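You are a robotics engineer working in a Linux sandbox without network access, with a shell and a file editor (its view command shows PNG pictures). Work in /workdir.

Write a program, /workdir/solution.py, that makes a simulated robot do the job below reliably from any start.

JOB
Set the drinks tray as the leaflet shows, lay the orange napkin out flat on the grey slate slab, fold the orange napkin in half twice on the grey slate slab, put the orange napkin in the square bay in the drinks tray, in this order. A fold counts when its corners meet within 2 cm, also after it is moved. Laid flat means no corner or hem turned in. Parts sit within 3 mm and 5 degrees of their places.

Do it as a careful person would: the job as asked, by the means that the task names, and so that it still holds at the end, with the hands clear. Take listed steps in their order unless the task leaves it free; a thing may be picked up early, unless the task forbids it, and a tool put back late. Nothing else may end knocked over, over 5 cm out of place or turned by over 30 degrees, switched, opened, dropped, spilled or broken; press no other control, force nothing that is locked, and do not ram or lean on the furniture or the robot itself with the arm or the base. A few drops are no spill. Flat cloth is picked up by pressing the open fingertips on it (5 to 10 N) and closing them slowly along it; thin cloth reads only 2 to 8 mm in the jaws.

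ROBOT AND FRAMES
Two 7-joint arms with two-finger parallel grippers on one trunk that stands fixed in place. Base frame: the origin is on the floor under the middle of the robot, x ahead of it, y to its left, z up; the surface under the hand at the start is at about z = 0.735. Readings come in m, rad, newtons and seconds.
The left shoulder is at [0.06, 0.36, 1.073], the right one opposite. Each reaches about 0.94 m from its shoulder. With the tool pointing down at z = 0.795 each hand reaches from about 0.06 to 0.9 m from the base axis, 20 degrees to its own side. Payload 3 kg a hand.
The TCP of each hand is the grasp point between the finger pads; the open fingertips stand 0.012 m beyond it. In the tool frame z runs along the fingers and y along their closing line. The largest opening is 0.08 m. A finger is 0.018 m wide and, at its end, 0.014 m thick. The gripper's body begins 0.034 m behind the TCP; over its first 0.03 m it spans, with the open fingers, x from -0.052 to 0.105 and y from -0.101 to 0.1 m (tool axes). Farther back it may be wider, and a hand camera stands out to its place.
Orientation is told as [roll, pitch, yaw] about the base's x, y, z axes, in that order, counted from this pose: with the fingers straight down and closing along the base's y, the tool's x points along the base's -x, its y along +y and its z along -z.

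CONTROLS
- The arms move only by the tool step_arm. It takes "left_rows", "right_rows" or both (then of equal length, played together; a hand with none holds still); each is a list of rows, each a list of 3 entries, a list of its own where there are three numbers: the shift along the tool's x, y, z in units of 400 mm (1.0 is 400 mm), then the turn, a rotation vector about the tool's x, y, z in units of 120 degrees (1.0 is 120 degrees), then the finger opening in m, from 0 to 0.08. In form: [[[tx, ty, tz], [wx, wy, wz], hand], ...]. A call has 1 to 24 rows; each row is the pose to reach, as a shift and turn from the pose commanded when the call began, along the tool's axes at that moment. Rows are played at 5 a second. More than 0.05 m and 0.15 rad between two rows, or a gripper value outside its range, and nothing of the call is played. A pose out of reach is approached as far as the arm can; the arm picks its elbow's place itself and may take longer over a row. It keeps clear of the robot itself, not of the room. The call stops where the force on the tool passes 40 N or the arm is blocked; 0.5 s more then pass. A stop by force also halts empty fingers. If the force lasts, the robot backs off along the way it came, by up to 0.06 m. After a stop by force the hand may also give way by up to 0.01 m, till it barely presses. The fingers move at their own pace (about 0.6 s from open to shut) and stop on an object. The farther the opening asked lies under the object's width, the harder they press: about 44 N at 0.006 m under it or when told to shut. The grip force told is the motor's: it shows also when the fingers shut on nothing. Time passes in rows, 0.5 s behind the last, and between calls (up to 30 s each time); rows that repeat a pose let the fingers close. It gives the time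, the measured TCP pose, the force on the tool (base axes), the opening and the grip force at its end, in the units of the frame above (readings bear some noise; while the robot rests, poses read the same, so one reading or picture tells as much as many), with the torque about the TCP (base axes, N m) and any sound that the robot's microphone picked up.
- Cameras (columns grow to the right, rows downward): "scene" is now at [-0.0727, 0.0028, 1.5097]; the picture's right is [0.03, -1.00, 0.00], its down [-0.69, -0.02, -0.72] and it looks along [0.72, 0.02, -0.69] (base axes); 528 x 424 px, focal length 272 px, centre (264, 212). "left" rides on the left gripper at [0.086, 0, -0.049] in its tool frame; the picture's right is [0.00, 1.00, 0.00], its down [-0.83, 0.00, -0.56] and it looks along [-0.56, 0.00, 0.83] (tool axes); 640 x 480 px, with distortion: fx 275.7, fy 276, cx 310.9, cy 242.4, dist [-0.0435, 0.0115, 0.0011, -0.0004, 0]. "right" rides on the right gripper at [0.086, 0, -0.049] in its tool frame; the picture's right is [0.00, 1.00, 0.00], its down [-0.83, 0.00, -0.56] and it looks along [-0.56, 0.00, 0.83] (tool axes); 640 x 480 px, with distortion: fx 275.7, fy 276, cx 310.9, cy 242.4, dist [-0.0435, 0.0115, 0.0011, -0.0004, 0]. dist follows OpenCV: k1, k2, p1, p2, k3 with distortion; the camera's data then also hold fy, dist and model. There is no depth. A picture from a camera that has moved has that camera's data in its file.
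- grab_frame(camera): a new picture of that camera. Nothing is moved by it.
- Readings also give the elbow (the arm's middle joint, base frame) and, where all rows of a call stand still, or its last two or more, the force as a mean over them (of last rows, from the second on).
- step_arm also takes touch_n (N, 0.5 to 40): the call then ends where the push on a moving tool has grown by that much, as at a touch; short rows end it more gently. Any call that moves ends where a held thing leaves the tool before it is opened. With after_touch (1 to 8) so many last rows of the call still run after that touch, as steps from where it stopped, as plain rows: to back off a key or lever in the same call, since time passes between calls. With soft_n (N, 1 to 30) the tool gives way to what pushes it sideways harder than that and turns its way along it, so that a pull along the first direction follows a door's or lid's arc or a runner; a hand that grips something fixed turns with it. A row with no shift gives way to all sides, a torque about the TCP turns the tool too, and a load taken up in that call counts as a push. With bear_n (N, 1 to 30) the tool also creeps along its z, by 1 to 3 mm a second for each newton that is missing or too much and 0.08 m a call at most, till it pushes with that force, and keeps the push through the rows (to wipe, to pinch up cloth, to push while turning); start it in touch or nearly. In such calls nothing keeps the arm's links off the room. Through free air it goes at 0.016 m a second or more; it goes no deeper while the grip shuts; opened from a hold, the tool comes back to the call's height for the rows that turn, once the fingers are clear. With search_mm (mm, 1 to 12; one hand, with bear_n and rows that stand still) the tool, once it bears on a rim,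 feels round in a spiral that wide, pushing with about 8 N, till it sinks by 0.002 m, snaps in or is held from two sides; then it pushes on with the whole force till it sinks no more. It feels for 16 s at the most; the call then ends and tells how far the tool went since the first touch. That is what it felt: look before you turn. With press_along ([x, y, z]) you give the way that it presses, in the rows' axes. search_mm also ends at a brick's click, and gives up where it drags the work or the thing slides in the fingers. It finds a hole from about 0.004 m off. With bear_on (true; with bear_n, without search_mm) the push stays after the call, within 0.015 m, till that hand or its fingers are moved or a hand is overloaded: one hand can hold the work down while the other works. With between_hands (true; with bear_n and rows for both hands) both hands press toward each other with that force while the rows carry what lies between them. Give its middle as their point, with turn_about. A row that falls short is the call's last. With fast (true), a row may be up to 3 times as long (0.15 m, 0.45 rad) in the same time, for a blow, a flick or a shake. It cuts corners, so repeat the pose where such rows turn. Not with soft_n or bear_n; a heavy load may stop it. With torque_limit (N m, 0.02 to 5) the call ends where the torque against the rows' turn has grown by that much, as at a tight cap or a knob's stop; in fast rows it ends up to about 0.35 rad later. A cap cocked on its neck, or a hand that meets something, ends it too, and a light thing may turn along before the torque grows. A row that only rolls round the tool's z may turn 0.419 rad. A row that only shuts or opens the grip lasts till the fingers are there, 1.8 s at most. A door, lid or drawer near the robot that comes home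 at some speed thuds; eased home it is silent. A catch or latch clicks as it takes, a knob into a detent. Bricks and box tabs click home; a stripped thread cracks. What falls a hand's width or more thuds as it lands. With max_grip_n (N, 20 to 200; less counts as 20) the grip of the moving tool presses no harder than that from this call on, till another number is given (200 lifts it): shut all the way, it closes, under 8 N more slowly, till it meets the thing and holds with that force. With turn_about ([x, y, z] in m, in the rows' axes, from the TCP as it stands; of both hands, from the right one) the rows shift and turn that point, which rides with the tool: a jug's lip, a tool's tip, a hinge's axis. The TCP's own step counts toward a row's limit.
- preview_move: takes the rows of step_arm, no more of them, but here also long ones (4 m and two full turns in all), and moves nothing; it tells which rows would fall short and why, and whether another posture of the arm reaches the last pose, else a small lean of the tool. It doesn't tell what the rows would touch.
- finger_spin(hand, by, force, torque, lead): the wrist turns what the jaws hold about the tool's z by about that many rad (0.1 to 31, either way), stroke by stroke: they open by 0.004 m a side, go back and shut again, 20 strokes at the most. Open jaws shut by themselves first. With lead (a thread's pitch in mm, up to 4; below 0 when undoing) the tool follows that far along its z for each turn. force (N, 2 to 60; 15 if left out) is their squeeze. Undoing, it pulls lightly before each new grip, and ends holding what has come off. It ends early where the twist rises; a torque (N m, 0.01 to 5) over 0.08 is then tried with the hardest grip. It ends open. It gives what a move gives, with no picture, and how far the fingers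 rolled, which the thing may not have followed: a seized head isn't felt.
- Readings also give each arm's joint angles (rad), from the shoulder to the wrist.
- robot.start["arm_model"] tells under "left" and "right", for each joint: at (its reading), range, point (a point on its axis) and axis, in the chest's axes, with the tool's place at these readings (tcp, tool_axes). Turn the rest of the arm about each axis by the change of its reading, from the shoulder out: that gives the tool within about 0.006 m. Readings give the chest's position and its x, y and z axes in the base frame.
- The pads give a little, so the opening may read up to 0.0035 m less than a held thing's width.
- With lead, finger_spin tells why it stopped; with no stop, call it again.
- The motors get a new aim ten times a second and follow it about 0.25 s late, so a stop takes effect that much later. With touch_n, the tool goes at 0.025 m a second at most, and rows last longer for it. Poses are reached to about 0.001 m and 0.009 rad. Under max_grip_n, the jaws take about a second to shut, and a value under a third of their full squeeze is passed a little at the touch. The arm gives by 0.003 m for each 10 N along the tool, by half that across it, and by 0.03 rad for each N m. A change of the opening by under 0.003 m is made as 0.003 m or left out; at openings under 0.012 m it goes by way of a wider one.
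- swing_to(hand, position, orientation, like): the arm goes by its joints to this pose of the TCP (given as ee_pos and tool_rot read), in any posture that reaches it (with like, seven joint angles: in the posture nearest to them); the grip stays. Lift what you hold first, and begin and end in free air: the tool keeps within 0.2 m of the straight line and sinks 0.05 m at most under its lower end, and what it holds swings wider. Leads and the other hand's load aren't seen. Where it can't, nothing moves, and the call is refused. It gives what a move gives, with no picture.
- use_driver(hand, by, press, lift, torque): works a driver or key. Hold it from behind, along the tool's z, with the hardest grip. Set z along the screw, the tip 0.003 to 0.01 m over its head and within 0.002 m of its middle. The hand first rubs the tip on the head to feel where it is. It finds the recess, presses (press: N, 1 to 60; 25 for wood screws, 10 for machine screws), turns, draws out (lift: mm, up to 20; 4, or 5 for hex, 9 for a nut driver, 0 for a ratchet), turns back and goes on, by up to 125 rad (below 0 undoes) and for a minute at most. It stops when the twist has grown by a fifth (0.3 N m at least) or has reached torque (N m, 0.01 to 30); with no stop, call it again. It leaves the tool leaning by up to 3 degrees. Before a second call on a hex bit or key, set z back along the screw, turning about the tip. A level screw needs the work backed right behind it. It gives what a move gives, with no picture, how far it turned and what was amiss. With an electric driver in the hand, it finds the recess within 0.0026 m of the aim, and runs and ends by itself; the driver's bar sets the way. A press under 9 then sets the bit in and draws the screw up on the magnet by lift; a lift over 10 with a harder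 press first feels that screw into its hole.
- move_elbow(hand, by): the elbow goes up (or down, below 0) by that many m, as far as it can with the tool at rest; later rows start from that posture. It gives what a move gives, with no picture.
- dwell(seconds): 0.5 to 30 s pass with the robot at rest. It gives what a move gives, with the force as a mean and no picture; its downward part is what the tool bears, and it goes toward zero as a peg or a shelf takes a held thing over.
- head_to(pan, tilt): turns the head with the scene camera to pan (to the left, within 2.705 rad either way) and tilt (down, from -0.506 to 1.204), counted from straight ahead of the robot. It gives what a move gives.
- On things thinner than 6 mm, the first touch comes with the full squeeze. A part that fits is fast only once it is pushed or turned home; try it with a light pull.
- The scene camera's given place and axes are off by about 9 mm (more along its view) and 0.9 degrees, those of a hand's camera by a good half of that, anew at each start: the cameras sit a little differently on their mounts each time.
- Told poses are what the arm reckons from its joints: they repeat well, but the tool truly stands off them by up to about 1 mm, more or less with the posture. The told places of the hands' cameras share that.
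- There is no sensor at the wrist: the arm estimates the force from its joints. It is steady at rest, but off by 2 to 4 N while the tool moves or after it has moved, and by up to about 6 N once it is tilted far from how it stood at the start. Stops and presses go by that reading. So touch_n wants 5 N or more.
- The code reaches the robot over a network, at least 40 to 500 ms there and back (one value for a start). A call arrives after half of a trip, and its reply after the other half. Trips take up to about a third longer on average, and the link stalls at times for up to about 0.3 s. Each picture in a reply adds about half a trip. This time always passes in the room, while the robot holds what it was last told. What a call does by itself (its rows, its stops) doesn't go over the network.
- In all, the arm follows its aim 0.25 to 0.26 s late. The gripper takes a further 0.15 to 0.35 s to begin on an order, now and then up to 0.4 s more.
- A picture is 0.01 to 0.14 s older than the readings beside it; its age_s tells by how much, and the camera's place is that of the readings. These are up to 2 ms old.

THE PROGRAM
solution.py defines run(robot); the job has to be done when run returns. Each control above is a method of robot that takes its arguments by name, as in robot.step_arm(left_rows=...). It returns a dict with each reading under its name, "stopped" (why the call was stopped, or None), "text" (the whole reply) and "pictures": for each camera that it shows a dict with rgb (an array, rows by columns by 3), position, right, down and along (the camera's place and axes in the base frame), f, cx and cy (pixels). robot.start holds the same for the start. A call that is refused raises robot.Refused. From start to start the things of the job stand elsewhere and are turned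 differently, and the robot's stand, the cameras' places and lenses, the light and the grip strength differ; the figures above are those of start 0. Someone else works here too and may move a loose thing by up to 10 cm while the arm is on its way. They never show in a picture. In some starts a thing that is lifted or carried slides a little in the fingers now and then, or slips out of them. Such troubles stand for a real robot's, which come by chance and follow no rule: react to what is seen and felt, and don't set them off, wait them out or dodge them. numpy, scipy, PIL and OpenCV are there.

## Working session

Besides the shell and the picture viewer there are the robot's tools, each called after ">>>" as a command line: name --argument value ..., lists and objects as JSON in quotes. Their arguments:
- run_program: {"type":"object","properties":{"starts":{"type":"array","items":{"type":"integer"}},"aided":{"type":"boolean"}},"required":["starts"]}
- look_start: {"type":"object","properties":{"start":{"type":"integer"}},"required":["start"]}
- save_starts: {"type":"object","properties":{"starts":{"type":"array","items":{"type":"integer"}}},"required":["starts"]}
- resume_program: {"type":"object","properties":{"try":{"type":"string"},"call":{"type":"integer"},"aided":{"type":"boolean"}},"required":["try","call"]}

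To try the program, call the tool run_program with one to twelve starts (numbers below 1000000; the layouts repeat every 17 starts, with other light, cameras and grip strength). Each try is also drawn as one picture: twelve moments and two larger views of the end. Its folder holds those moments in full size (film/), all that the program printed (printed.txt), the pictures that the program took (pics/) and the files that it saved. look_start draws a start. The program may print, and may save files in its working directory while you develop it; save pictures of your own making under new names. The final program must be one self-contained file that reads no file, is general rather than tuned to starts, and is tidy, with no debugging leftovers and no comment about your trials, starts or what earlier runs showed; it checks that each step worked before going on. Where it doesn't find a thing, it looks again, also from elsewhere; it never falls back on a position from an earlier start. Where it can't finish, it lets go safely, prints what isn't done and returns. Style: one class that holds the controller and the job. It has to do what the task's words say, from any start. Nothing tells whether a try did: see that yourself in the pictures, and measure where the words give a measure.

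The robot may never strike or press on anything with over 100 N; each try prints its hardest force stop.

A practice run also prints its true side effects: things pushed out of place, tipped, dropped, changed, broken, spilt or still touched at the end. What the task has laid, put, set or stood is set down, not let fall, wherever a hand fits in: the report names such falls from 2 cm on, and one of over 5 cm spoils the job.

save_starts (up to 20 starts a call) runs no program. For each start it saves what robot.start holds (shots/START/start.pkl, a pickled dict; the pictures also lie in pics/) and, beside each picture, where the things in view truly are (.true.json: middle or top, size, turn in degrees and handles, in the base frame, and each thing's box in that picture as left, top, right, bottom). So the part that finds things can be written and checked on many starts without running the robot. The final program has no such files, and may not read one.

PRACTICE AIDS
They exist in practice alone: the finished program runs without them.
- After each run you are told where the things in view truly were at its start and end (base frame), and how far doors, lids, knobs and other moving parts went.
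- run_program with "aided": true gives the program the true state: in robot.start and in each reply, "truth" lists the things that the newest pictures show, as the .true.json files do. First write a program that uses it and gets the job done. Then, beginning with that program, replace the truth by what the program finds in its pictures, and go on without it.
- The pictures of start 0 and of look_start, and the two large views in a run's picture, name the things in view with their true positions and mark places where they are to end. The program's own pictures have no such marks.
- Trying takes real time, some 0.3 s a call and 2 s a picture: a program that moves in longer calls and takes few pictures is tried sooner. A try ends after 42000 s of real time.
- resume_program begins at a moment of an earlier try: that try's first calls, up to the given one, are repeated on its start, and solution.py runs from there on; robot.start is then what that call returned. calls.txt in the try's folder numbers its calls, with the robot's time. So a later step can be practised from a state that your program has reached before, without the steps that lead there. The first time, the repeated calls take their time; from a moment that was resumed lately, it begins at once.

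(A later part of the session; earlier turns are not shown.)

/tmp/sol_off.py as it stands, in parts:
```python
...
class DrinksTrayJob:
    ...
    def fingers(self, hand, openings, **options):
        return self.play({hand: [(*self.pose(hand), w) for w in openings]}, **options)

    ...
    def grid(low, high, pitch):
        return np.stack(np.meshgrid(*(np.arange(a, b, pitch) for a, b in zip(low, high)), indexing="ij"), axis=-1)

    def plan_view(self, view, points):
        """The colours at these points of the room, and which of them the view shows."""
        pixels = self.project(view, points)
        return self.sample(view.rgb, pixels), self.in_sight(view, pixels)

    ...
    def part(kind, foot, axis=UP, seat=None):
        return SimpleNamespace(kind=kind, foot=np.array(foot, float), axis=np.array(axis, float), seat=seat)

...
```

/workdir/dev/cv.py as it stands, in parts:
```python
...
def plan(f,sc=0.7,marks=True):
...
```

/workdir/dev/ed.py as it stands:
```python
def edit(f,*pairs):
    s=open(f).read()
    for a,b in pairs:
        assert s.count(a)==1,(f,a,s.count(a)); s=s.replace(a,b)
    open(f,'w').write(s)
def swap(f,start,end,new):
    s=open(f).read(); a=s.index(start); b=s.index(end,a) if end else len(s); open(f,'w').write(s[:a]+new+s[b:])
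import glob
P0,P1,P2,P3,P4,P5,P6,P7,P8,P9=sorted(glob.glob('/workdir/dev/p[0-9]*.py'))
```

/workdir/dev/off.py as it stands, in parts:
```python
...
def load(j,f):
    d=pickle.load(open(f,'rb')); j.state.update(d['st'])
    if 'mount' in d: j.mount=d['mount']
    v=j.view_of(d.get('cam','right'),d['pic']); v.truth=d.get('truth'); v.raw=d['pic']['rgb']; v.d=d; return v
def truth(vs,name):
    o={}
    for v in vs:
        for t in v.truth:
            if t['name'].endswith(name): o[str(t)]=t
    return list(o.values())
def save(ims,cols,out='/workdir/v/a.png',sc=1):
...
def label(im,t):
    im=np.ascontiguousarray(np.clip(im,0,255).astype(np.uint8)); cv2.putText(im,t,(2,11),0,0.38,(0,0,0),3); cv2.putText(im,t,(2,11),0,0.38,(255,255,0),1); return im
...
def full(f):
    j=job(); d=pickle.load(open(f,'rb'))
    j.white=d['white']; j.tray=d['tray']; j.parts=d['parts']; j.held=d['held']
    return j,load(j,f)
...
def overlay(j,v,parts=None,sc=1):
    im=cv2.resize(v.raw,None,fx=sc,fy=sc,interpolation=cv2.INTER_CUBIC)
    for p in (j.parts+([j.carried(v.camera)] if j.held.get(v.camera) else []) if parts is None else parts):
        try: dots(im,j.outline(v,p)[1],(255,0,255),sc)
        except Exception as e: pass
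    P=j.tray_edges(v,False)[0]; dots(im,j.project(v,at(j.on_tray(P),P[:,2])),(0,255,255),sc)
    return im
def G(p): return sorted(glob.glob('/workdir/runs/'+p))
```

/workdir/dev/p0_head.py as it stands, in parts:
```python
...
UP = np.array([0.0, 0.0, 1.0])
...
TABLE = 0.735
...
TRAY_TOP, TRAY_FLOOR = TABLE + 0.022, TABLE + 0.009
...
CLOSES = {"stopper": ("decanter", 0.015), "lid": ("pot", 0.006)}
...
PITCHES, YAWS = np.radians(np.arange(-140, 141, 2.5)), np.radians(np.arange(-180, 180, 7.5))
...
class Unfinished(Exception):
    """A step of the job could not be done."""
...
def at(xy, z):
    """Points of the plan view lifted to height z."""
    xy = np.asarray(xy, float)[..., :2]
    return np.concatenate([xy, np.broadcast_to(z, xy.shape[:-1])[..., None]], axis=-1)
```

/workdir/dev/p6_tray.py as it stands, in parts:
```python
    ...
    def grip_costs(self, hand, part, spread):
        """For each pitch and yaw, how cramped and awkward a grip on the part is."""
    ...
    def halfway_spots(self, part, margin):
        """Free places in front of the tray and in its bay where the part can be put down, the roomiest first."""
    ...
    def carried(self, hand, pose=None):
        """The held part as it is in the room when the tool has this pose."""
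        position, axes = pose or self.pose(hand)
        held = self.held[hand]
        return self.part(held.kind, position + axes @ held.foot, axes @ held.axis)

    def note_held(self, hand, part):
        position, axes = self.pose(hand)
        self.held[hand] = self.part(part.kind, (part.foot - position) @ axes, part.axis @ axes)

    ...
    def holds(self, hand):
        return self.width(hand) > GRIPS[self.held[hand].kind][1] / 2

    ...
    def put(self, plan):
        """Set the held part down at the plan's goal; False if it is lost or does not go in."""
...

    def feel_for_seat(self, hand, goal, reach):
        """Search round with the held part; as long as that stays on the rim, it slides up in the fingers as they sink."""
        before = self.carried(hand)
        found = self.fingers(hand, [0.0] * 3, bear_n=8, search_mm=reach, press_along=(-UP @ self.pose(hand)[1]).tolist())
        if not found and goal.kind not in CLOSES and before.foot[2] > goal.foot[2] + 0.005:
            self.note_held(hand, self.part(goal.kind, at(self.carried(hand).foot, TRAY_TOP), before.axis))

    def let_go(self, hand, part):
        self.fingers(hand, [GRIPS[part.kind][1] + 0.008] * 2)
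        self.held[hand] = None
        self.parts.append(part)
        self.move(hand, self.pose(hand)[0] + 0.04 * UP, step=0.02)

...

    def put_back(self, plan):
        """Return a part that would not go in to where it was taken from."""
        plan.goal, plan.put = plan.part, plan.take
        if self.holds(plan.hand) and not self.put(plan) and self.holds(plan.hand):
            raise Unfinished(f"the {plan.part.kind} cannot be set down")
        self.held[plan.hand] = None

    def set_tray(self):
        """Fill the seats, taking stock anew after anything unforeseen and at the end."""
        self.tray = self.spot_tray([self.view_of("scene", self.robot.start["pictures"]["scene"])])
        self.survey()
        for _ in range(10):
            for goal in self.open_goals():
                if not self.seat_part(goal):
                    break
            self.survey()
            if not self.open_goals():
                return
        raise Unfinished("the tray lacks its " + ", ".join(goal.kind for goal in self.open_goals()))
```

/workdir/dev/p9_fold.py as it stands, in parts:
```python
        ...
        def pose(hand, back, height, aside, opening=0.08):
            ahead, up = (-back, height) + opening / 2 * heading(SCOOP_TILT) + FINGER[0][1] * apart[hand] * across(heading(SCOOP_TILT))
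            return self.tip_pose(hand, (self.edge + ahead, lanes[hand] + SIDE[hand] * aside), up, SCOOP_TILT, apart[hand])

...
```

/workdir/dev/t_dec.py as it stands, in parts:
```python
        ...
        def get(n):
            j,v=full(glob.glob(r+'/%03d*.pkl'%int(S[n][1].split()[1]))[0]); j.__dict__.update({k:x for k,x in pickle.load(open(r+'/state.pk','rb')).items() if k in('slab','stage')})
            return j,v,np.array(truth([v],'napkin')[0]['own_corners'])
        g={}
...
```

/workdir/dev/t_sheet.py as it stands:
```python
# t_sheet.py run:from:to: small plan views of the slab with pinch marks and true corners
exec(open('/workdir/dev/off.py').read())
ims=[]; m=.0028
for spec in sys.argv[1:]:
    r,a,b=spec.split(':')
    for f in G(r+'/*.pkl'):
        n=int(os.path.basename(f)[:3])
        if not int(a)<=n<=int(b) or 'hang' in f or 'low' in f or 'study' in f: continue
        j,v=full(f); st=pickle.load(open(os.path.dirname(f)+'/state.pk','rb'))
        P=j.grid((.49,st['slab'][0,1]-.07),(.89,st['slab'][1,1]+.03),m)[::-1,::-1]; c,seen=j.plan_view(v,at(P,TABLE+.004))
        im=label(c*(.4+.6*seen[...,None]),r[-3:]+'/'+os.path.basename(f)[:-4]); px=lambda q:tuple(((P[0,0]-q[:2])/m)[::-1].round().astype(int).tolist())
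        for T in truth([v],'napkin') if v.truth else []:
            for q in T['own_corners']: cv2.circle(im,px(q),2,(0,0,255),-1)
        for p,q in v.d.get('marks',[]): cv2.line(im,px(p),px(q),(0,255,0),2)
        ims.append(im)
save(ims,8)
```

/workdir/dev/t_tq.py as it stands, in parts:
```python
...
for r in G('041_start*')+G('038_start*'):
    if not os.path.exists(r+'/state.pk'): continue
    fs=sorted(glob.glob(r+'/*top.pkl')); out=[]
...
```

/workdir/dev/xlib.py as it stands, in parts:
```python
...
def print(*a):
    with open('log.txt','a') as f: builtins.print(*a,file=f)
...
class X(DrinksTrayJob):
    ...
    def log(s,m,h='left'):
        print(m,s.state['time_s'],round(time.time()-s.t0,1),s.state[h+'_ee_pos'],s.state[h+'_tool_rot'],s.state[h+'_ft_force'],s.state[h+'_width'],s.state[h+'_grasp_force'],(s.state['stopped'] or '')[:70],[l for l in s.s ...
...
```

```bash
cd /workdir; cut -c1-250 runs/043_start137/log.txt | head -50; cat runs/043_start137/printed.txt | head
```

```text
   tray 7 [-13.4 -19.3  17.6] [0.53 0.29 0.35 0.71 0.83 0.44 0.3 ]
   tray 7 [ 2.6 -4.4 16.5] [0.9  0.83 0.94 0.93 0.96 0.96 0.87]
   tray 7 [-0.7 -4.4 18.4] [0.73 0.56 0.34 0.32 0.45 0.37 0.25]
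   tray 7 [-0.   0.   0.1] [0.95 0.92 0.98 0.99 0.99 0.98 0.93]
   tray 15 [1.6 0.9 1.8] [0.76 0.85 0.94 0.92 0.93 0.93 0.97 0.99]
   tray 15 [ 4.2 -3.5 18.3] [0.77 0.85 0.94 0.91 0.93 0.93 0.97 0.99]
   tray 15 [ 0.9 -3.4 17.6] [0.29 0.4  0.34 0.86 0.29 0.68 0.5  0.98]
   tray 15 [ 0.  -0.  -0.2] [0.91 0.93 0.99 0.99 0.99 0.97 0.98 1.  ]
SURVEY 72.6 [ 0.7842 -0.0575 -1.5527] pot(0.56,-0.06)0.67 lid(0.66,-0.32)0.54 gla(0.81,-0.31)0.71 gla(0.57,-0.32)0.70 gla(0.61,-0.14)0.69 gla(0.59,0.11)0.68 gla(0.56,-0.23)0.67 gla(0.59,0.05)0.64 dec(0.97,-0.33)0.44 sto(0.84,-0.37)0.56
PLAN decanter right cost 2.6 [  50. -180.  172.] [ 0.9745 -0.329   0.735 ] [ 0.8309 -0.0927  0.744 ]  72.6
   fit 16 decanter [-0.5 -0.4  0. ] [0. 0. 0.] q 0.75 err [ 1.   0.6 -0. ]
   fit 17 decanter [-0.1 -0.3  0. ] [0. 0. 0.] q 0.65 err [ 0.9  0.3 -0. ]
   fit 18 decanter [0.2 0.9 0. ] [0. 0. 0.] q 0.64 err [ 0.1  1.1 -0. ]
 take True 87.8 90.6 [0.9712, -0.33, 0.8496] [0.0, 0.878, 3.14] [-2.2, 0.4, 3.6] 0.0261 23.0  []
   fit 19 decanter [ 0.  0. -0.] [0. 0. 0.] q 0.55 err [0.4 1.8 0.3]
   fit 19 decanter [ 3.5 -0.5 -2.9] [-2.1  0.3 -0. ] q 0.81 err [ 1.6  1.6 -2.7]
   fit 19 decanter [ 8.1 -1.1 -7.1] [-5.2  0.7 -0.2] q 0.59 err [ 2.8  1.4 -7.1]
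   fit 19 decanter [-3.   0.4  4.8] [ 2.5 -0.3 -0.1] q 0.48 err [0.2 1.8 5.1]
SLID 19 decanter [0.0392 0.     4.6344] [ 1.6  1.6 -2.7]
   tray 19 [-0.  -0.3  0.9] [0.92]
  !right [ 0.5  0.1 12.1] 96.7 100.7 [0.8292, -0.0937, 0.8678] [0.004, 0.839, 3.009] [-0.3, 2.1, -2.8] 0.0261 23.0 stopped in row 6 (right hand): the force on the tool changed by as muc []
  !right [ -0.4   0.6 -10.1] 114.6 125.4 [0.8288, -0.0931, 0.8577] [0.01, 0.838, 3.03] [-3.5, -2.3, 7.0] 0.0261 22.6  []
   fit 20 decanter [-0.1 -1.1  0. ] [0. 0. 0.] q 0.43 err [-0.5  0.1 14. ]
   fit 20 decanter [-0.3  0.  -4.7] [ 0.2 -0.  -0. ] q 0.54 err [-0.4  1.2  9.3]
   fit 20 decanter [-9.   1.  -5.5] [ 7.4 -0.9 -0.5] q 0.55 err [-1.1  1.2  8. ]
   fit 20 decanter [-6.7  0.8 -5.2] [ 5.7 -0.7 -0.3] q 0.48 err [-0.7  1.2  8.5]
   fit 21 decanter [0.  0.2 0. ] [-0. -0.  0.] q 0.45 err [-0.5  1.5 13.1]
   fit 21 decanter [ 0.5 -0.1 -4.6] [-0.1  0.  -0. ] q 0.58 err [-0.1  1.3  8.5]
   fit 21 decanter [-8.9  1.  -5.8] [ 7.7 -0.9 -0.5] q 0.61 err [-0.8  1.4  6.7]
   fit 21 decanter [-9.9  1.2 -5. ] [ 8.5 -1.  -0.6] q 0.59 err [-0.9  1.4  7.4]
   tray 21 [-0.1 -0.3 -0.2] [0.91]
  !right [-0.4 -0.  18.9] 120.5 134.6 [0.8284, -0.0936, 0.8576] [0.012, 0.843, 3.016] [-0.1, -0.4, -0.5] 0.0261 22.9 stopped in row 4 (right hand): the force on the tool changed by as muc []
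  !right [-4.5  2.7  0.5] 137.8 159.0 [0.8239, -0.0909, 0.8581] [0.031, 0.836, 3.046] [-1.7, -8.0, 7.2] 0.0261 22.7  []
   fit 22 decanter [ 0.1  0.6 -0. ] [-0.  0.  0.] q 0.36 err [-2.8  1.8 13. ]
   fit 22 decanter [-2.1  0.3  0.1] [ 3.1 -0.4 -0.1] q 0.49 err [-1.5  1.  13. ]
   fit 22 decanter [-6.5  0.7 -1.4] [ 6.9 -0.8 -0.4] q 0.47 err [-1.8  1.  11.1]
   fit 22 decanter [ 17.5  -2.4 -12.9] [-10.2   1.2  -1. ] q 0.34 err [ 3.2  0.1 -0.9]
   fit 23 decanter [ 0.1  0.6 -0. ] [-0. -0.  0.] q 0.26 err [-3.2  1.  13.2]
   fit 23 decanter [-1.5  0.2 -0.3] [ 3.  -0.4 -0.1] q 0.49 err [-1.4  0.2 12.8]
   fit 23 decanter [-8.1  1.  -1.1] [ 8.3 -1.  -0.6] q 0.39 err [-2.1  0.2 11.4]
   fit 23 decanter [-17.9   2.1  -5.6] [16.4 -2.  -2.4] q 0.27 err [-3.   0.3  4.9]
   tray 23 [-0.2  0.2  0.3] [0.91]
  !right [ 1.1  0.9 31.9] 143.6 168.2 [0.8306, -0.0913, 0.871] [0.014, 0.829, 3.028] [-0.6, 0.5, 1.7] 0.0261 23.1 stopped in row 3 (right hand): the force on the tool changed by as muc []
  !right [-3.1  3.6 -1. ] 160.7 190.3 [0.8275, -0.0877, 0.87] [0.047, 0.824, 3.025] [-3.6, -2.8, 7.3] 0.0261 22.4  []
   fit 24 decanter [-0.1 -0.7  0. ] [ 0. -0.  0.] q 0.24 err [-7.4 -0.1  1. ]
   fit 24 decanter [10.3 -1.5  2.4] [-2.7  0.4 -0.1] q 0.30 err [-0.  -0.5  3.3]
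   fit 24 decanter [10.3 -1.6 -1.5] [-1.6  0.2 -0. ] q 0.40 err [ 1.1 -0.8 -0.5]
   fit 24 decanter [ 9.6 -1.7 -6.4] [-2.4  0.4 -0. ] q 0.36 err [-0.5 -0.7 -5.5]
 put False [ -4.4  -2.  -12. ] 160.7 191.5 [0.8275, -0.0877, 0.87] [0.047, 0.824, 3.025] [-3.6, -2.8, 7.3] 0.0261 22.4  []
   fit 25 decanter [ 0.  -0.5  0. ] [-0. -0.  0.] q 0.27 err [-6.  -1.3  3. ]
```

```bash
cd /workdir; cut -c1-250 runs/043_start137/log.txt | sed -n '51,90p' | grep -v "^   tray"; cat > /tmp/t.py <<'E'
exec(open('/workdir/dev/off.py').read())
ims=[]
for f in G('043_start137/0*.pkl')[17:27]:
    j,v=full(f); T=truth([v],'decanter'); p,a=j.pose('right')
    if T:
        t=T[0]; print(os.path.basename(f)[:3],t['centre'],t.get('tilt'),t.get('foot_top_z'),'tcp',p,'rel',((t['centre']-p)@a*1e3).round(1))
    ims.append(label(overlay(j,v)[40:440,130:510],os.path.basename(f)[:3]))
save(ims[:8],4,sc=0.85)
E
python3 /tmp/t.py
```

```text
   fit 25 decanter [13.3 -0.  -1.4] [-5.1 -0.  -0.3] q 0.37 err [ 1.5 -0.8  1.4]
   fit 25 decanter [-0.4  0.1  2.7] [ 4.9  0.  -0.2] q 0.45 err [-0.9 -0.7  5.5]
   fit 25 decanter [-8.7 -0.  -1. ] [10.6  0.  -0.9] q 0.42 err [-3.  -0.8  0.9]
  !right [-0.1 -0.4  9.6] 169.6 202.2 [0.973, -0.3263, 0.8516] [0.063, 0.826, -3.095] [0.3, 0.8, -0.9] 0.0261 23.1 stopped in row 7 (right hand): the force on the tool changed by as muc []
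 put True [-14.    4.1  -0. ] 172.1 204.7 [0.9735, -0.3254, 0.8904] [0.063, 0.826, -3.094] [-0.5, 0.4, 0.9] 0.0351 0.0  []
SWING left True [0.38 0.56 1.03] True [-0.59 -0.48  0.03  2.66  0.02  0.96 -0.8 ] [ 0. -0. -0.] None
SURVEY 234.6 [ 0.7838 -0.0578 -1.5529] pot(0.56,-0.06)0.68 lid(0.66,-0.32)0.53 gla(0.81,-0.31)0.70 gla(0.57,-0.32)0.70 gla(0.56,-0.23)0.67 gla(0.61,-0.14)0.67 gla(0.59,0.05)0.62 gla(0.59,0.11)0.60 dec(0.99,-0.33)0.35 sto(0.84,-0.37)0.59
PLAN decanter left cost inf [-140. -180. -180.] [ 0.9874 -0.3313  0.735 ] [ 0.8304 -0.093   0.744 ]  234.6
Not done: set the drinks tray, lay the napkin out flat, fold the napkin twice, put the napkin in the bay (the hands cannot get at the decanter)
SWING right True [ 0.38 -0.56  1.03] True [-0.59 -0.48  0.03  2.66  0.02  0.96 -0.8 ] [0. 0. 1.] None
END
018 [0.974, -0.33, 0.799] 0 [0.735, 0.863] tcp [ 0.9712 -0.33    0.8496] rel [-37.1  -0.   34.5]
019 [0.83, -0.094, 0.839] 0 [0.775, 0.904] tcp [ 0.8277 -0.0929  0.8899] rel [-37.5   0.7  34.5]
020 [0.831, -0.094, 0.807] 1 [0.743, 0.872] tcp [ 0.8288 -0.0931  0.8577] rel [-36.2   0.3  35.6]
021 [0.832, -0.094, 0.824] 0 [0.759, 0.888] tcp [ 0.8295 -0.0932  0.8738] rel [-35.4   0.5  35.1]
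022 [0.828, -0.093, 0.808] 2 [0.742, 0.873] tcp [ 0.8239 -0.0909  0.8581] rel [-34.3   0.6  36.8]
023 [0.834, -0.089, 0.824] 2 [0.759, 0.889] tcp [ 0.8295 -0.0881  0.8743] rel [-34.2  -0.1  37.2]
024 [0.835, -0.091, 0.82] 6 [0.753, 0.887] tcp [ 0.8275 -0.0877  0.87  ] rel [-31.4   0.5  39.8]
025 [0.982, -0.325, 0.825] 6 [0.759, 0.892] tcp [ 0.9749 -0.323   0.877 ] rel [-33.8   0.2  40.2]
026 [0.988, -0.333, 0.799] 0 [0.735, 0.863] tcp [ 0.3806 -0.5599  1.0299] rel [-643.1   81.8  231.1]
027 [0.988, -0.333, 0.799] 0 [0.735, 0.863] tcp [ 0.3807 -0.5599  1.0298] rel [-643.    81.8  231. ]
```

View /workdir/v/a.png

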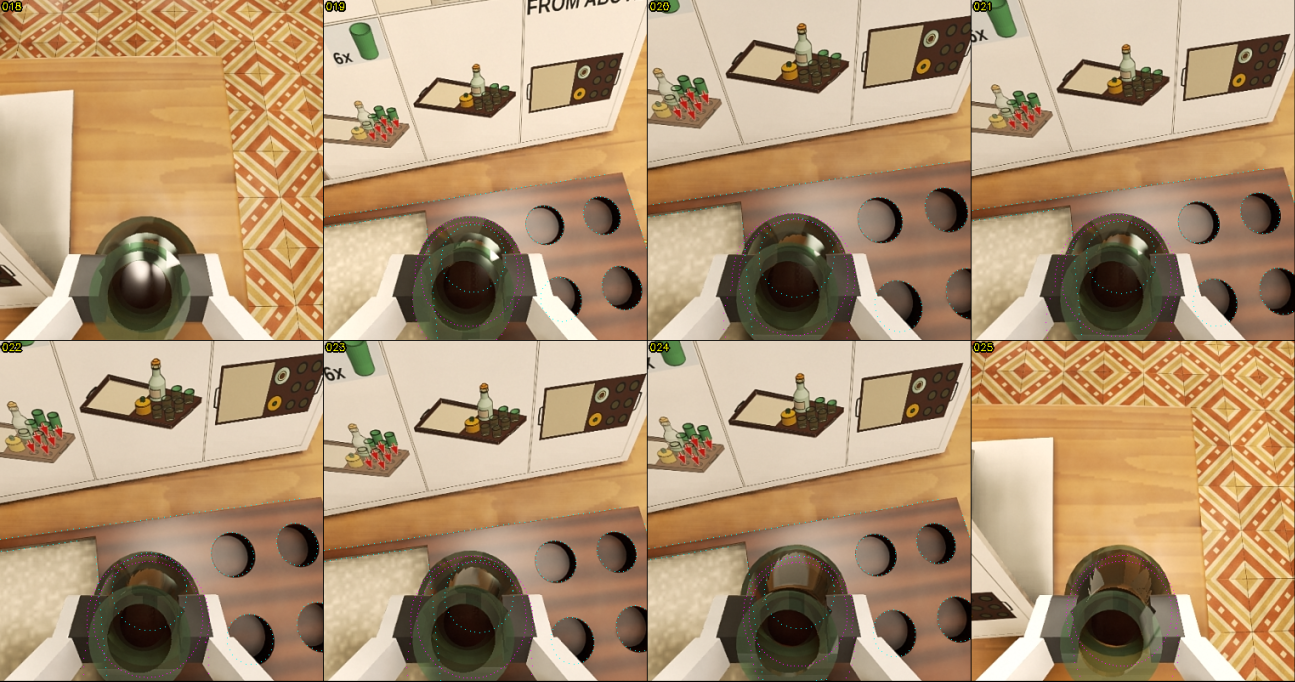

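```bash
cd /workdir; grep -n "search" runs/043_start137/calls.txt | cut -c1-400 | head -3; for r in runs/04[13]_start*; do python3 - $r <<'E'
import sys,re
L=open(sys.argv[1]+'/log.txt').read().split('\n')
for i,l in enumerate(L):
    if l.startswith('  !') and i+1<len(L) and L[i-1].startswith('  !') and L[i+1].startswith('   fit'):
        t0=float(L[i-1].split(']')[1].split()[0]); t1=float(l.split(']')[1].split()[0])
        print(sys.argv[1][-3:],L[i+1].split()[1:3],'before',L[i-1].split(']')[0][-5:],'sank',l.split(']')[0].split('[')[1],'%.0fs'%(t1-t0),l.split(']')[4][12:70],'|',L[i+1].split(' q ')[1])
E
done | cut -c1-220; grep -h SLID runs/04[13]_start*/log.txt | cut -c1-100
```

```text
118 ['45', 'stopper'] before 6 9.9 sank -1.5 -0.6 -3.9 17s   [ | 0.82 err [0.5 1.  0.7]
119 ['25', 'stopper'] before 3 9.5 sank  0.3 -3.7 -4.1 17s   [ | 0.51 err [-1.   0.2  0. ]
119 ['50', 'glass'] before  18.2 sank   0.9  -2.4 -13.3 6s  stopped in row 3 (left hand): it sank and bears again, or | 0.66 err [ 1.1 -1.9 -1. ]
119 ['71', 'glass'] before   7.8 sank  2.2 -1.6 -3.4 9s  stopped in row 3 (right hand): it sank and bears again, o | 0.24 err [ 0.1  1.4 -0.5]
120 ['25', 'stopper'] before   7.9 sank -1.3 -0.1 -3.8 17s   [ | 0.51 err [-1.7  0.1 -1.3]
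120 ['46', 'glass'] before   7.9 sank -2.   2.  -3.8 17s   ['right hand out of reach, approached as far as the arm  | 0.45 err [-2.6  4.  -3.8]
121 ['25', 'stopper'] before  11.5 sank -1.6 -2.8 -6.2 17s   [ | 0.73 err [ 0.7  1.  -0. ]
122 ['25', 'stopper'] before  10.  sank  0.1  0.6 -3.6 17s  [ | 0.87 err [-1.   0.4  1.1]
122 ['72', 'glass'] before  19.3 sank -2.5  3.1 -4.3 17s   [ | 0.25 err [ 3.1  2.7 -3.9]
122 ['74', 'glass'] before  14.4 sank -6.3 -2.6 -4.  18s   [ | 0.26 err [ 2.6  3.  -9.5]
122 ['96', 'glass'] before  29.7 sank -1.5 -3.8 -1.3 17s   [ | 0.22 err [  1.6  -0.5 -20.5]
122 ['98', 'glass'] before  27.9 sank -4.9 -0.3 -1.  17s   [ | 0.22 err [  1.2  -0.7 -21. ]
122 ['100', 'glass'] before  27.2 sank -3.4 -5.   0.7 17s   [ | 0.17 err [  1.1  -0.5 -21. ]
122 ['120', 'glass'] before  30.6 sank -1.7  1.  -0.5 17s   [ | 0.17 err [ -0.5   0.1 -21.8]
122 ['122', 'glass'] before  30.6 sank -3.1 -5.1 -0.1 17s   [ | 0.16 err [  0.1  -0.2 -21.4]
122 ['124', 'glass'] before  30.4 sank -3.2 -3.2 -0.6 17s   [ | 0.14 err [ -0.1   0.2 -22.1]
122 ['144', 'glass'] before  29.2 sank  0.6  1.7 -0.2 17s   ['right hand out of reach, approached as far as the arm  | 0.09 err [  3.5  -0.4 -21.9]
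122 ['146', 'glass'] before  29.8 sank  1.2  4.  -1.1 17s   ['right hand out of reach, approached as far as the arm  | 0.12 err [  2.2  -1.5 -21.2]
122 ['148', 'glass'] before  29.9 sank  0.8  3.5 -1.4 17s   ['right hand out of reach, approached as far as the arm  | 0.07 err [  3.4  -0.4 -21.4]
122 ['171', 'glass'] before  26.2 sank -0.8 -4.3 -0.7 17s  [ | 0.25 err [-12.6  -8.1  17.6]
122 ['173', 'glass'] before  26.7 sank  3.  -3.6 -1.  17s  [ | 0.32 err [-11.4  -5.   17.8]
122 ['175', 'glass'] before  26.6 sank  3.8 -2.6  0.1 17s  [ | 0.25 err [-8.9 -2.5 18.8]
122 ['198', 'glass'] before  27.6 sank -0.3  5.   0.3 7s  ['right hand out of reach, approached as far as the arm c | 0.32 err [  3.9   4.4 -22. ]
122 ['200', 'glass'] before  27.4 sank -4.8 -0.9 -1.2 17s  ['right hand out of reach, approached as far as the arm c | 0.20 err [  4.2   4.  -21.7]
122 ['202', 'glass'] before  28.9 sank  1.5  2.  -0.7 17s  ['right hand out of reach, approached as far as the arm c | 0.22 err [  4.8   3.8 -21.7]
122 ['225', 'glass'] before  25.9 sank -1.1 -8.  -4.3 17s   [ | 0.14 err [  4.2   5.1 -22.3]
122 ['227', 'glass'] before  24.  sank -4.3 -4.  -2.1 17s   [ | 0.25 err [  4.4   5.5 -22.9]
122 ['229', 'glass'] before  24.7 sank -5.4 -2.1 -2.8 17s   ['right hand out of reach, approached as far as the arm  | 0.17 err [  5.5   4.9 -23. ]
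122 ['252', 'glass'] before  12.6 sank -1.6 -4.4 -8.8 9s  stopped in row 3 (right hand): it sank and bears again, o | 0.31 err [-12.3 -11.1  -3.1]
122 ['280', 'glass'] before  47.2 sank -2.9 -3.4 -1.8 17s   [ | 0.40 err [-5.9 -3.9 -3.5]
122 ['282', 'glass'] before  29.4 sank  2.2 -3.7 -2.1 17s   [ | 0.31 err [ -0.1   2.4 -21.6]
122 ['284', 'glass'] before  25.1 sank -5.1 -0.4 -3.1 17s  [ | 0.30 err [  0.9   2.5 -24.9]
123 ['25', 'stopper'] before  11.3 sank -2.  -0.1 -4.5 17s   [ | 0.38 err [0.4 0.9 0.5]
124 ['25', 'stopper'] before   9.4 sank  0.7  1.9 -3.6 17s   [ | 0.86 err [-1.3  0.4 -0.5]
126 ['60', 'glass'] before   9.1 sank -0.6 -2.1 -6.9 18s   [ | 0.14 err [ 0.4  0.8 -3.7]
127 ['40', 'glass'] before 6 7.7 sank  0.   1.2 -2.4 18s   ['right hand out of reach, approached as far as the arm  | 0.54 err [1.8 1.7 0.4]
127 ['46', 'glass'] before   8.1 sank -0.5  3.6 -1.4 17s  [ | 0.29 err [2.9 2.1 1.8]
127 ['81', 'glass'] before  12.2 sank  4.   1.9 -2.1 17s   [ | 0.40 err [-0.2 -1.2  1. ]
128 ['51', 'pot'] before  10.1 sank -0.5 -3.9 -5.  8s  ['left hand out of reach, approached as far as the arm ca | 0.84 err [-0.2  0.2  0.2]
128 ['93', 'glass'] before  18.1 sank -0.7 -4.9 -1.3 17s   [ | 0.37 err [ 3.2  5.9 -1.1]
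128 ['95', 'glass'] before  20.3 sank  1.   0.4 -2.5 17s   [ | 0.44 err [ 3.9  8.5 -0. ]
128 ['97', 'glass'] before  18.6 sank  8.  -3.7 -1.5 17s   [ | 0.50 err [ 5.5  9.3 -1.8]
129 ['25', 'stopper'] before   8.2 sank  1.3  1.8 -3.3 17s   [ | 0.27 err [-1.7 -1.6 -0.4]
129 ['61', 'glass'] before  18.2 sank  -0.5   5.1 -15.1 14s  stopped in row 3 (right hand): it sank and bears again, o | 0.22 err [ 0.5  2.5 -2.8]
130 ['25', 'stopper'] before  10.9 sank -0.3  0.  -5.4 17s   [ | 0.68 err [-1.3  0.7 -0.9]
131 ['25', 'stopper'] before 3 8.9 sank  5.3  1.9 -3.8 17s   [ | 0.69 err [-1.4  1.9 -0.2]
132 ['25', 'stopper'] before 1 8.6 sank -1.  -0.1 -3.4 17s   [ | 0.90 err [ 0.1  0.4 -0.2]
132 ['61', 'glass'] before   8.5 sank  1.4 -2.7 -0.7 17s  [ | 0.47 err [ 2.6 -1.2  2. ]
133 ['25', 'stopper'] before   9.1 sank -1.7  2.6 -3.4 17s   [ | 0.54 err [-1.6 -0.   0.4]
134 ['25', 'stopper'] before 6 8.2 sank  0.5  0.3 -2.8 17s   [ | 0.45 err [ 0.4  0.1 -1. ]
136 ['25', 'stopper'] before   9.6 sank  0.   1.  -4.7 17s   [ | 0.75 err [-0.1 -0.6 -0.4]
136 ['31', 'pot'] before   9.  sank  1.2  0.6 -4.5 17s   ['right hand out of reach, approached as far as the arm  | 0.18 err [ 0.2 -0.6 -0.4]
136 ['67', 'glass'] before 1 9.  sank  2.1  0.3 -5.2 11s  stopped in row 3 (right hand): it sank and bears again, o | 0.43 err [ 1.  -1.4 -1.1]
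137 ['20', 'decanter'] before  12.1 sank  -0.4   0.6 -10.1 18s   [ | 0.43 err [-0.5  0.1 14. ]
137 ['22', 'decanter'] before  18.9 sank -4.5  2.7  0.5 17s   [ | 0.36 err [-2.8  1.8 13. ]
137 ['24', 'decanter'] before  31.9 sank -3.1  3.6 -1.  17s   [ | 0.24 err [-7.4 -0.1  1. ]
138 ['25', 'stopper'] before 2 9.1 sank  0.1 -0.3 -4.1 17s   [ | 0.74 err [ 0.7  1.2 -0.3]
139 ['25', 'stopper'] before   9.5 sank  0.4  3.3 -4.7 17s   [ | 0.60 err [-1.8  0.7 -0.6]
140 ['100', 'glass'] before 1 8.  sank  1.9  5.6 -0.4 17s   [ | 0.54 err [0.9 2.6 0.7]
141 ['25', 'stopper'] before 2 8.8 sank -1.6 -3.  -3.3 17s   [ | 0.80 err [-1.3  0.5  0.2]
SLID 44 stopper [ 1.4703  0.     -0.3038] [0.3 1.1 0.8]
SLID 25 stopper [ 1.8434  0.     -0.4497] [-0.8 -0.3  0.8]
SLID 30 pot [ 0.9275 -0.      0.3844] [-1.7  1.1  0.4]
SLID 34 pot [-0.6969 -0.      0.7366] [0.2 0.2 0.6]
SLID 39 lid [ 0.2093  0.     -1.0329] [0.4 0.2 0.7]
SLID 71 glass [ 0.2804 -0.     -2.3738] [0.3 2.4 1.6]
SLID 45 glass [-1.1531  0.      3.1746] [-3.1  4.5 -3.1]
SLID 46 glass [-3.5277  0.     -2.2621] [-2.4  3.5 -2.2]
SLID 30 pot [ 0.5899 -0.      0.6329] [ 0.9 -0.2  0.6]
SLID 65 glass [ 1.6877  0.     -0.2025] [ 1.8 -0.2  0.1]
SLID 24 stopper [ 2.4269  0.     -0.8053] [-1.2 -0.8  0.5]
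SLID 54 glass [ 2.0883  0.     -0.8917] [-0.6  1.4  0.9]
SLID 95 glass [-3.8059  0.     -2.6299] [ 0.6  0.2 -0.2]
SLID 143 glass [-4.1535  0.     -3.0178] [ 0.1 -0.4 -0. ]
SLID 197 glass [-2.762  -0.     -3.2866] [-0.2  2.3  0. ]
SLID 224 glass [-5.1313  0.     -1.6831] [ 0.8  2.8 -0.4]
SLID 280 glass [-5.9211  0.      0.5941] [-4.1 -1.8 -0.5]
SLID 25 stopper [-3.5218 -0.     -0.8642] [-1.7  0.7  0.8]
SLID 30 pot [ 1.0117 -0.     -0.2262] [-2.1 -0.2  0.7]
SLID 45 glass [ 1.9073 -0.     -1.6441] [-1.1 -0.5  1.8]
SLID 24 stopper [-2.399  -0.      1.7195] [-0.9  0.4 -0.5]
SLID 30 pot [ 1.2506 -0.     -0.8973] [-0.4  0.4  0.7]
SLID 68 glass [ 1.8556 -0.     -0.6719] [-0.5  0.9  1. ]
SLID 73 glass [ 2.5851 -0.     -2.8375] [-0.5  1.6  1.6]
SLID 60 glass [-11.6425   0.      -1.4391] [ 6.6  5.4 -2.1]
SLID 45 glass [ 1.705  -0.     -2.6991] [0.8 0.6 1.6]
SLID 80 glass [-0.1229  0.     -4.0707] [-4.  -3.6  3.9]
SLID 50 pot [-2.5976  0.      6.2883] [0.7 0.2 0.2]
SLID 93 glass [-1.8941 -0.     -1.9963] [4.2 7.9 1.4]
SLID 25 stopper [-1.3706  0.     -1.6357] [-2.1 -1.5  0.7]
SLID 35 lid [ 1.4029  0.     -0.5832] [-1.8  0.4  0.8]
SLID 40 glass [ 2.8423 -0.     -3.3539] [-1.9  0.6  1.5]
SLID 50 glass [ 1.9288  0.     -0.2861] [-0.5  1.7  0.7]
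SLID 61 glass [ 4.1962  0.     -3.7262] [-0.8  2.3  0.7]
SLID 66 glass [ 1.5564 -0.     -1.22  ] [-1.2 -0.4  1.5]
SLID 65 glass [ 1.4013 -0.     -2.0491] [-1.6  0.6  1.4]
SLID 35 lid [ 1.3269 -0.      1.919 ] [ 0.2 -0.9 -1.1]
SLID 45 glass [ 1.279  -0.     -1.8062] [ 0.5 -0.5  1. ]
SLID 60 glass [ 1.1943  0.     -2.9315] [ 2.4 -0.5  2.7]
SLID 61 glass [-3.0188  0.      2.2634] [-0.6 -0.  -1.3]
SLID 66 glass [ 0.9555 -0.     -1.2223] [1.6 1.1 0.7]
SLID 25 stopper [-1.177   0.     -0.2183] [-1.6 -0.2  0.3]
SLID 61 lid [ 0.3483  0.     -0.7024] [-0.8  0.5  0.7]
SLID 66 glass [ 1.7603 -0.     -2.3095] [-1.7  1.2  1.1]
SLID 60 glass [-0.3529 -0.      0.7037] [ 0.1 -1.  -0.1]
SLID 59 stopper [ 1.6375 -0.      2.0183] [-0.4  0.1 -1.4]
SLID 69 lid [ 0.7155 -0.      0.2672] [ 0.2  1.6 -0.3]
SLID 31 pot [-2.3756 -0.      0.0611] [-1.7 -1.3 -1.3]
SLID 61 glass [-1.4783 -0.     -0.2766] [ 2.7 -1.   0.2]
SLID 67 glass [-1.9778 -0.     -2.1774] [2.2 0.5 1.6]
SLID 19 decanter [0.0392 0.     4.6344] [ 1.6  1.6 -2.7]
SLID 30 pot [0.388  0.     1.1214] [1.1 1.1 0.3]
SLID 25 stopper [ 0.088  0.    -1.67 ] [-0.8  0.6  1. ]
SLID 30 pot [ 0.5122  0.     -0.8577] [-0.2  0.7  0.2]
SLID 24 stopper [-1.9432 -0.      0.16  ] [-1.2  0.6 -0.3]
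SLID 29 pot [ 1.8996  0.     -0.6008] [-1.4 -0.4  0.6]
SLID 76 glass [ 1.118  -0.     -0.0616] [-0.9  0.3  0.1]
SLID 43 lid [ 0.884   0.     -0.2168] [-0.6 -0.5  0.5]
```

```bash
cd /workdir; sed -n 1,135p dev/p4_partvision.py
```

```text
    # --------------------------------------------------------- seeing the parts

    @staticmethod
    def part(kind, foot, axis=UP, seat=None):
        return SimpleNamespace(kind=kind, foot=np.array(foot, float), axis=np.array(axis, float), seat=seat)

    @staticmethod
    def to_room(part, local):
        """Points of a part's own frame (z along its axis) in the room."""
        return part.foot + local @ rotation(swing(UP, part.axis)).T

    def paint_part(self, view, canvas, part, value, grow=0.0):
        circle = heading(np.linspace(0, 2 * np.pi, 24, endpoint=False))
        hoops = self.to_room(part, np.array([at((r + grow) * circle, z) for r, z in PROFILES[part.kind]]))
        origin, axes = self.frame(view)
        if ((hoops - origin) @ axes[:, 2]).min() > 0.01:
            for k in range(len(hoops) - 1):
                self.paint(view, canvas, hoops[k:k + 2].reshape(-1, 3), value)

    def unhidden(self, view, subject=None):
        """The pixels where no hand and no known part stands in front of the subject (the tray if there is none)."""
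        free, eye = view.free.copy(), self.frame(view)[0]
        for part in self.parts:
            if subject is None:
                self.paint_part(view, free, part, 0, 0.002)
            elif part is not subject and length((part.foot - subject.foot)[:2]) > 0.02:
                if length((part.foot - eye)[:2]) < length((subject.foot - eye)[:2]):
                    self.paint_part(view, free, part, 0, 0.002)
        return free

    def colour_maps(self, view):
        """For each pixel, how much it looks like each of the parts' colours."""
        if not hasattr(view, "maps"):
            red, yellow, light = self.tones(view)
            view.maps = {
                "green": ramp(0.2 * yellow - red, 0.0, 0.15) * ramp(yellow, 0.08, 0.25),
                "yellow": ramp(red, -0.12, -0.02) * np.maximum(ramp(yellow - 2.3 * red, 0.05, 0.2), ramp(yellow - 1.5 * red, 0.2, 0.5)) * ramp(light, -1.3, -0.8),
                "amber": ramp(yellow - 0.6 * red, 0.3, 0.55) * ramp(red - 0.12 * yellow, 0.08, 0.2) * ramp(light, -0.9, -0.5),
                "dark": ramp(-light, 0.55, 0.95),
                "orange": np.maximum(ramp(red, 0.5, 0.62), ramp(red - yellow, 0.18, 0.3)) * ramp(light, -0.7, -0.45),
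                "wine": ramp(red - 0.8 * yellow, 0.12, 0.02) * np.maximum(ramp(-light, 0.5, 0.9), 0.6 * ramp(red, 0.15, 0.08)) * ramp(red, -0.3, -0.12),
                "walnut": ramp(red - 0.8 * yellow, 0.04, 0.14) * ramp(-light, 0.35, 0.75)}
        return view.maps

    def votes(self, views, marks, places):
        """How well these marks round each place account for the colours in the views."""
        score, pitch = np.zeros(places.shape[:2]), length(places[0, 1] - places[0, 0])
        for colour, height, inner, outer, weight in marks:
            total, count = np.zeros_like(score), np.zeros_like(score)
            for view in views:
                pixels = self.project(view, at(places, TABLE + height))
                seen = self.in_sight(view, pixels)
                total += seen * np.sqrt(self.sample(self.colour_maps(view)[colour], pixels))
                count += seen
            shared = (total / np.maximum(count, 1)) ** 2
            reach = int(outer / pitch) + 1
            radius = pitch * length(self.grid((-reach, -reach), (reach + 1, reach + 1), 1))
            band = ((radius >= inner) & (radius <= outer)).astype(float)
            known = np.minimum(count, min(len(views), 2)) / min(len(views), 2)
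            score += weight * cv2.filter2D(shared * known, -1, band / band.sum(), borderType=cv2.BORDER_CONSTANT)
        return score

    def outline(self, view, part):
        """Points on the part's outline in its own frame, their pixels and their outward normals there."""
        axes = self.to_room(part, np.eye(3)) - part.foot
        eye = axes @ (self.frame(view)[0] - part.foot)
        spacing = 2.5 * length(eye) / view.focal[0]
        points, tangents = [], []
        for profile in filter(np.any, (PROFILES[part.kind], INSIDES.get(part.kind))):
            spots, ways = [], []
            for r, z in profile:
                circle = heading(np.arange(0, 2 * np.pi, spacing / r))
                spots.append(at(r * circle, z))
                ways.append(at(across(circle), 0.0))
            for (r0, z0), (r1, z1) in zip(profile[:-1], profile[1:]):
                grazing = (r0 + (r1 - r0) / (z1 - z0) * (eye[2] - z0)) / max(length(eye[:2]), 1e-6)
                for side in (-1, 1) if abs(grazing) < 1 else ():
                    out = heading(bearing(eye) + side * np.arccos(grazing))
                    low, way = at(r0 * out, z0), at((r1 - r0) * out, z1 - z0)
                    count = int(length(np.cross(way, unit(eye))) / spacing)
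                    spots.append(low + (np.arange(count)[:, None] + 0.5) / max(count, 1) * way)
                    ways.append(np.tile(unit(way), (count, 1)))
            spots, ways = np.concatenate(spots), np.concatenate(ways)
            levels = np.union1d(profile[:, 1], np.arange(profile[0, 1], profile[-1, 1], 0.001))
            share = (levels - eye[2]) / (spots[:, 2:] - eye[2] + 1e-9)
            passing = length(eye[:2] + share[..., None] * (spots[:, None, :2] - eye[:2]))
            clear = np.max(np.interp(levels, profile[:, 1], profile[:, 0]) - passing, axis=1) < 0.0001
            points.append(spots[clear])
            tangents.append(ways[clear])
        points, tangents = np.concatenate(points), np.concatenate(tangents)
        pixels, ahead, outside = (self.project(view, self.to_room(part, p))
                                  for p in (points, points + 0.001 * tangents, points * [1.05, 1.05, 1]))
        normals = across(unit(ahead - pixels))
        return points, pixels, normals * np.sign(np.sum(normals * (outside - pixels), axis=1))[:, None]

    def shifted(self, part, freedoms, amounts):
        change = np.asarray(amounts) @ freedoms
        return self.part(part.kind, part.foot + change[:3], unit(part.axis + change[3:]))

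    @staticmethod
    def middle(part):
        return part.foot + part.axis * PROFILES[part.kind][-1, 1] / 2

    @staticmethod
    def pivoting(part, centre, about):
        """The freedom to turn about a line, scaled to the way made 4 cm from it."""
        return np.append(np.cross(about, part.foot - centre), np.cross(about, part.axis)) / 0.04

    def outline_terms(self, view, free, part, freedoms, above):
        points, pixels, normals = self.outline(view, part)
        keep = self.in_sight(view, pixels, free) & (points[:, 2] >= above)
        points, pixels, normals = points[keep], pixels[keep], normals[keep]
        nudged = [self.project(view, self.to_room(self.shifted(part, freedoms, 1e-4 * e), points)) for e in np.eye(len(freedoms))]
        return pixels, normals, np.sum((nudged - pixels) * normals, axis=-1).T / 1e-4

    def shift_onto_edges(self, views, masks, part, span, freedoms, above=0.0):
        """The best of a grid of moves by up to span along each freedom."""
        steps = np.linspace(-span, span, 21 if len(freedoms) < 3 else 13)
        trials = np.array(list(itertools.product(steps, repeat=len(freedoms))))
        merit, count = -1e-3 * length(trials), 20
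        for view, free in zip(views, masks):
            pixels, normals, slopes = self.outline_terms(view, free, part, freedoms, above)
            if len(pixels):
                moves = np.round(2 * slopes @ trials.T).astype(int)
                most = np.abs(moves).max() + 4
                strength = self.edge_strength(view, pixels, normals, np.arange(-most, most + 1) / 2)
                strength = ndimage.maximum_filter1d(strength, 1 + int(2 * np.median(length(slopes)) * (steps[1] - steps[0])), axis=1)
                merit += np.take_along_axis(strength / (strength + 12.0), moves + most, axis=1).sum(axis=0)
                count += len(pixels)
        part = self.shifted(part, freedoms, trials[merit.argmax()])
        part.quality = merit.max() / count
        return part

    def snap_to_edges(self, views, masks, part, reach, freedoms, above=0.0):
        """One least-squares step toward the edges within reach; the quality is the share of the outline on an edge."""
```

```bash
cd /workdir; cat > /tmp/e2.py <<'E'
exec(open('/workdir/dev/ed.py').read())
swap(P6,'    def feel_for_seat','    def let_go','''    def feel_for_seat(self, hand, goal, reach):
        """Search round with the held part; as long as that stays on the rim, it slides up in the fingers as they sink."""
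        before = self.carried(hand)
        found = self.fingers(hand, [0.0] * 3, bear_n=8, search_mm=reach, press_along=(-UP @ self.pose(hand)[1]).tolist())
        on_rim = abs(before.foot[2] - TRAY_TOP) < 0.004 and goal.kind not in CLOSES
        if on_rim and not found and self.carried(hand).foot[2] > before.foot[2] - 0.008:
            self.note_held(hand, self.part(goal.kind, at(self.carried(hand).foot, TRAY_TOP), before.axis))

''')
swap(P6,'    def put_back','    def set_tray','''    def put_back(self, plan):
        """Set a part that would not go in down where that is easiest, be it where it was taken from."""
        stops = [plan.part] + [self.part(plan.part.kind, spot) for spot in self.halfway_spots(plan.part, 0.04)]
        costs = np.array([self.grip_costs(plan.hand, stop, 0.016)[PITCHES == plan.pitch][0] for stop in stops])
        plan.goal, plan.put = stops[costs.min(axis=1).argmin()], YAWS[costs.argmin() % len(YAWS)]
        if self.holds(plan.hand) and not self.put(plan) and self.holds(plan.hand):
            raise Unfinished(f"the {plan.part.kind} cannot be set down")
        self.held[plan.hand] = None

''')
E
python3 /tmp/e2.py; python3 dev/t_sheet.py 043_start133:105:160 | tail -1; grep -A1 "DO wipe" runs/043_start133/log.txt | cut -c1-150
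```

```text
DO wipe_corners 121 862.3
SHOT 122 top 890.8 open 0.93 top 0.748 [[603, 141, 5], [803, 192, 3], [841, 417, 13], [593, 391, 1]] sides [250. 206. 228. 250.]
--
DO wipe_corners 128 981.9
SHOT 129 top 1010.9 open 0.97 top 0.748 [[568, 160, 3], [814, 170, 1], [833, 419, 13], [575, 422, 1]] sides [262. 246. 250. 258.]
--
DO wipe_corners 135 1107.1
SHOT 136 top 1126.5 open 0.96 top 0.748 [[570, 159, 3], [817, 170, 1], [834, 419, 13], [580, 420, 1]] sides [261. 247. 250. 254.]
--
DO wipe_corners 144 1279.0
SHOT 145 top 1298.1 open 0.95 top 0.757 [[580, 167, 1], [815, 175, 1], [836, 414, 22], [590, 426, 1]] sides [259. 235. 241. 247.]
--
DO wipe_corners 151 1388.7
SHOT 152 top 1408.0 open 0.95 top 0.756 [[573, 164, 1], [815, 171, 1], [835, 413, 21], [587, 424, 1]] sides [260. 242. 244. 249.]
--
DO wipe_corners 158 1514.1
SHOT 159 top 1534.7 open 0.96 top 0.756 [[570, 170, 1], [814, 172, 1], [838, 414, 21], [589, 431, 1]] sides [262. 244. 244. 250.]
--
DO wipe_corners 181 1901.8
Not done: lay the napkin out flat, fold the napkin twice, put the napkin in the bay (the napkin does not lie flat)
```

View /workdir/v/a.png

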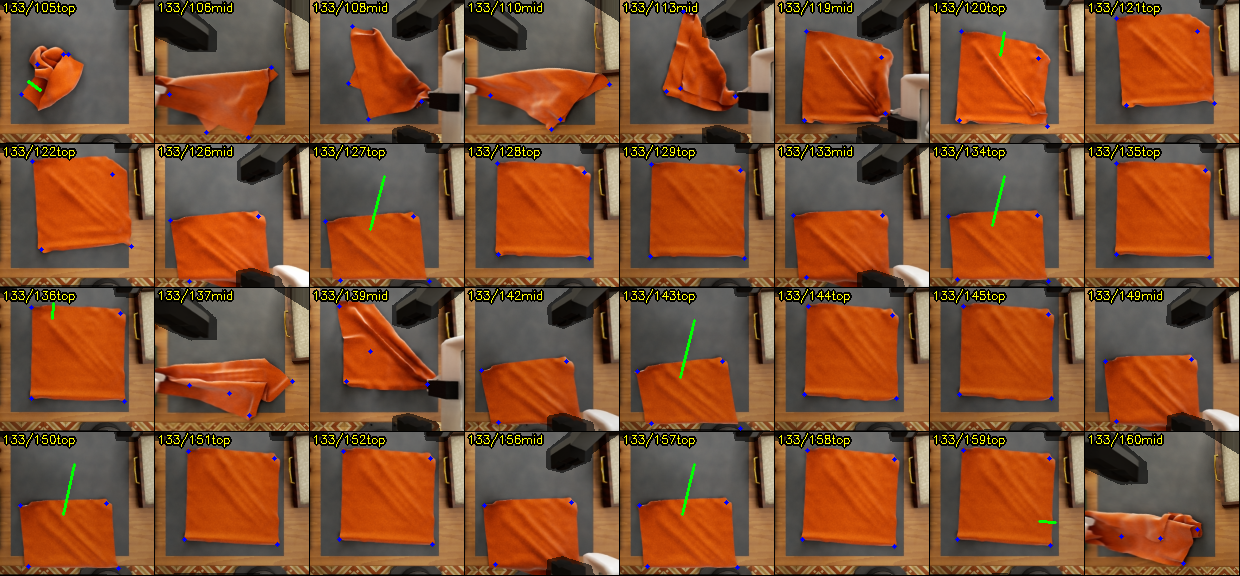

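```bash
cd /workdir; cat > dev/t_tip.py <<'E'
# raw close crops round the trailing tip: args RUN:shot
exec(open('/workdir/dev/off.py').read())
ims=[]
for a in sys.argv[1:]:
    r,n=a.split(':'); f=G(f'{r}/{int(n):03d}*.pkl')[0]; j,v=full(f); C=np.array(truth([v],'napkin')[0]['own_corners'])
    P=j.grid((0.50,0.10),(0.74,0.52),0.001)[::-1,::-1]+(0,pickle.load(open(os.path.dirname(f)+'/state.pk','rb'))['stage'][1]-0.335); c=j.plan_view(v,at(P,TABLE+.003))[0]
    im=label(c+1.0*(c-cv2.GaussianBlur(c,(0,0),3)),r[-3:]+'/'+n)
    for q in C:
        p=tuple(((P[0,0]-q[:2])/.001)[::-1].round().astype(int).tolist()); cv2.circle(im,p,2,(0,0,255),-1); cv2.putText(im,'%d'%(1e3*(q[2]-TABLE)),(p[0]+3,p[1]),0,0.35,(255,255,255),1)
    ims.append(im)
save(ims,3)
E
python3 dev/t_tip.py 043_start133:106 043_start135:128 043_start140:115 043_start140:121 043_start141:88 043_start141:90 043_start134:99 041_start127:101 041_start123:80 043_start130:80 043_start131:80 043_start139:80
```

```text
(no output)
```

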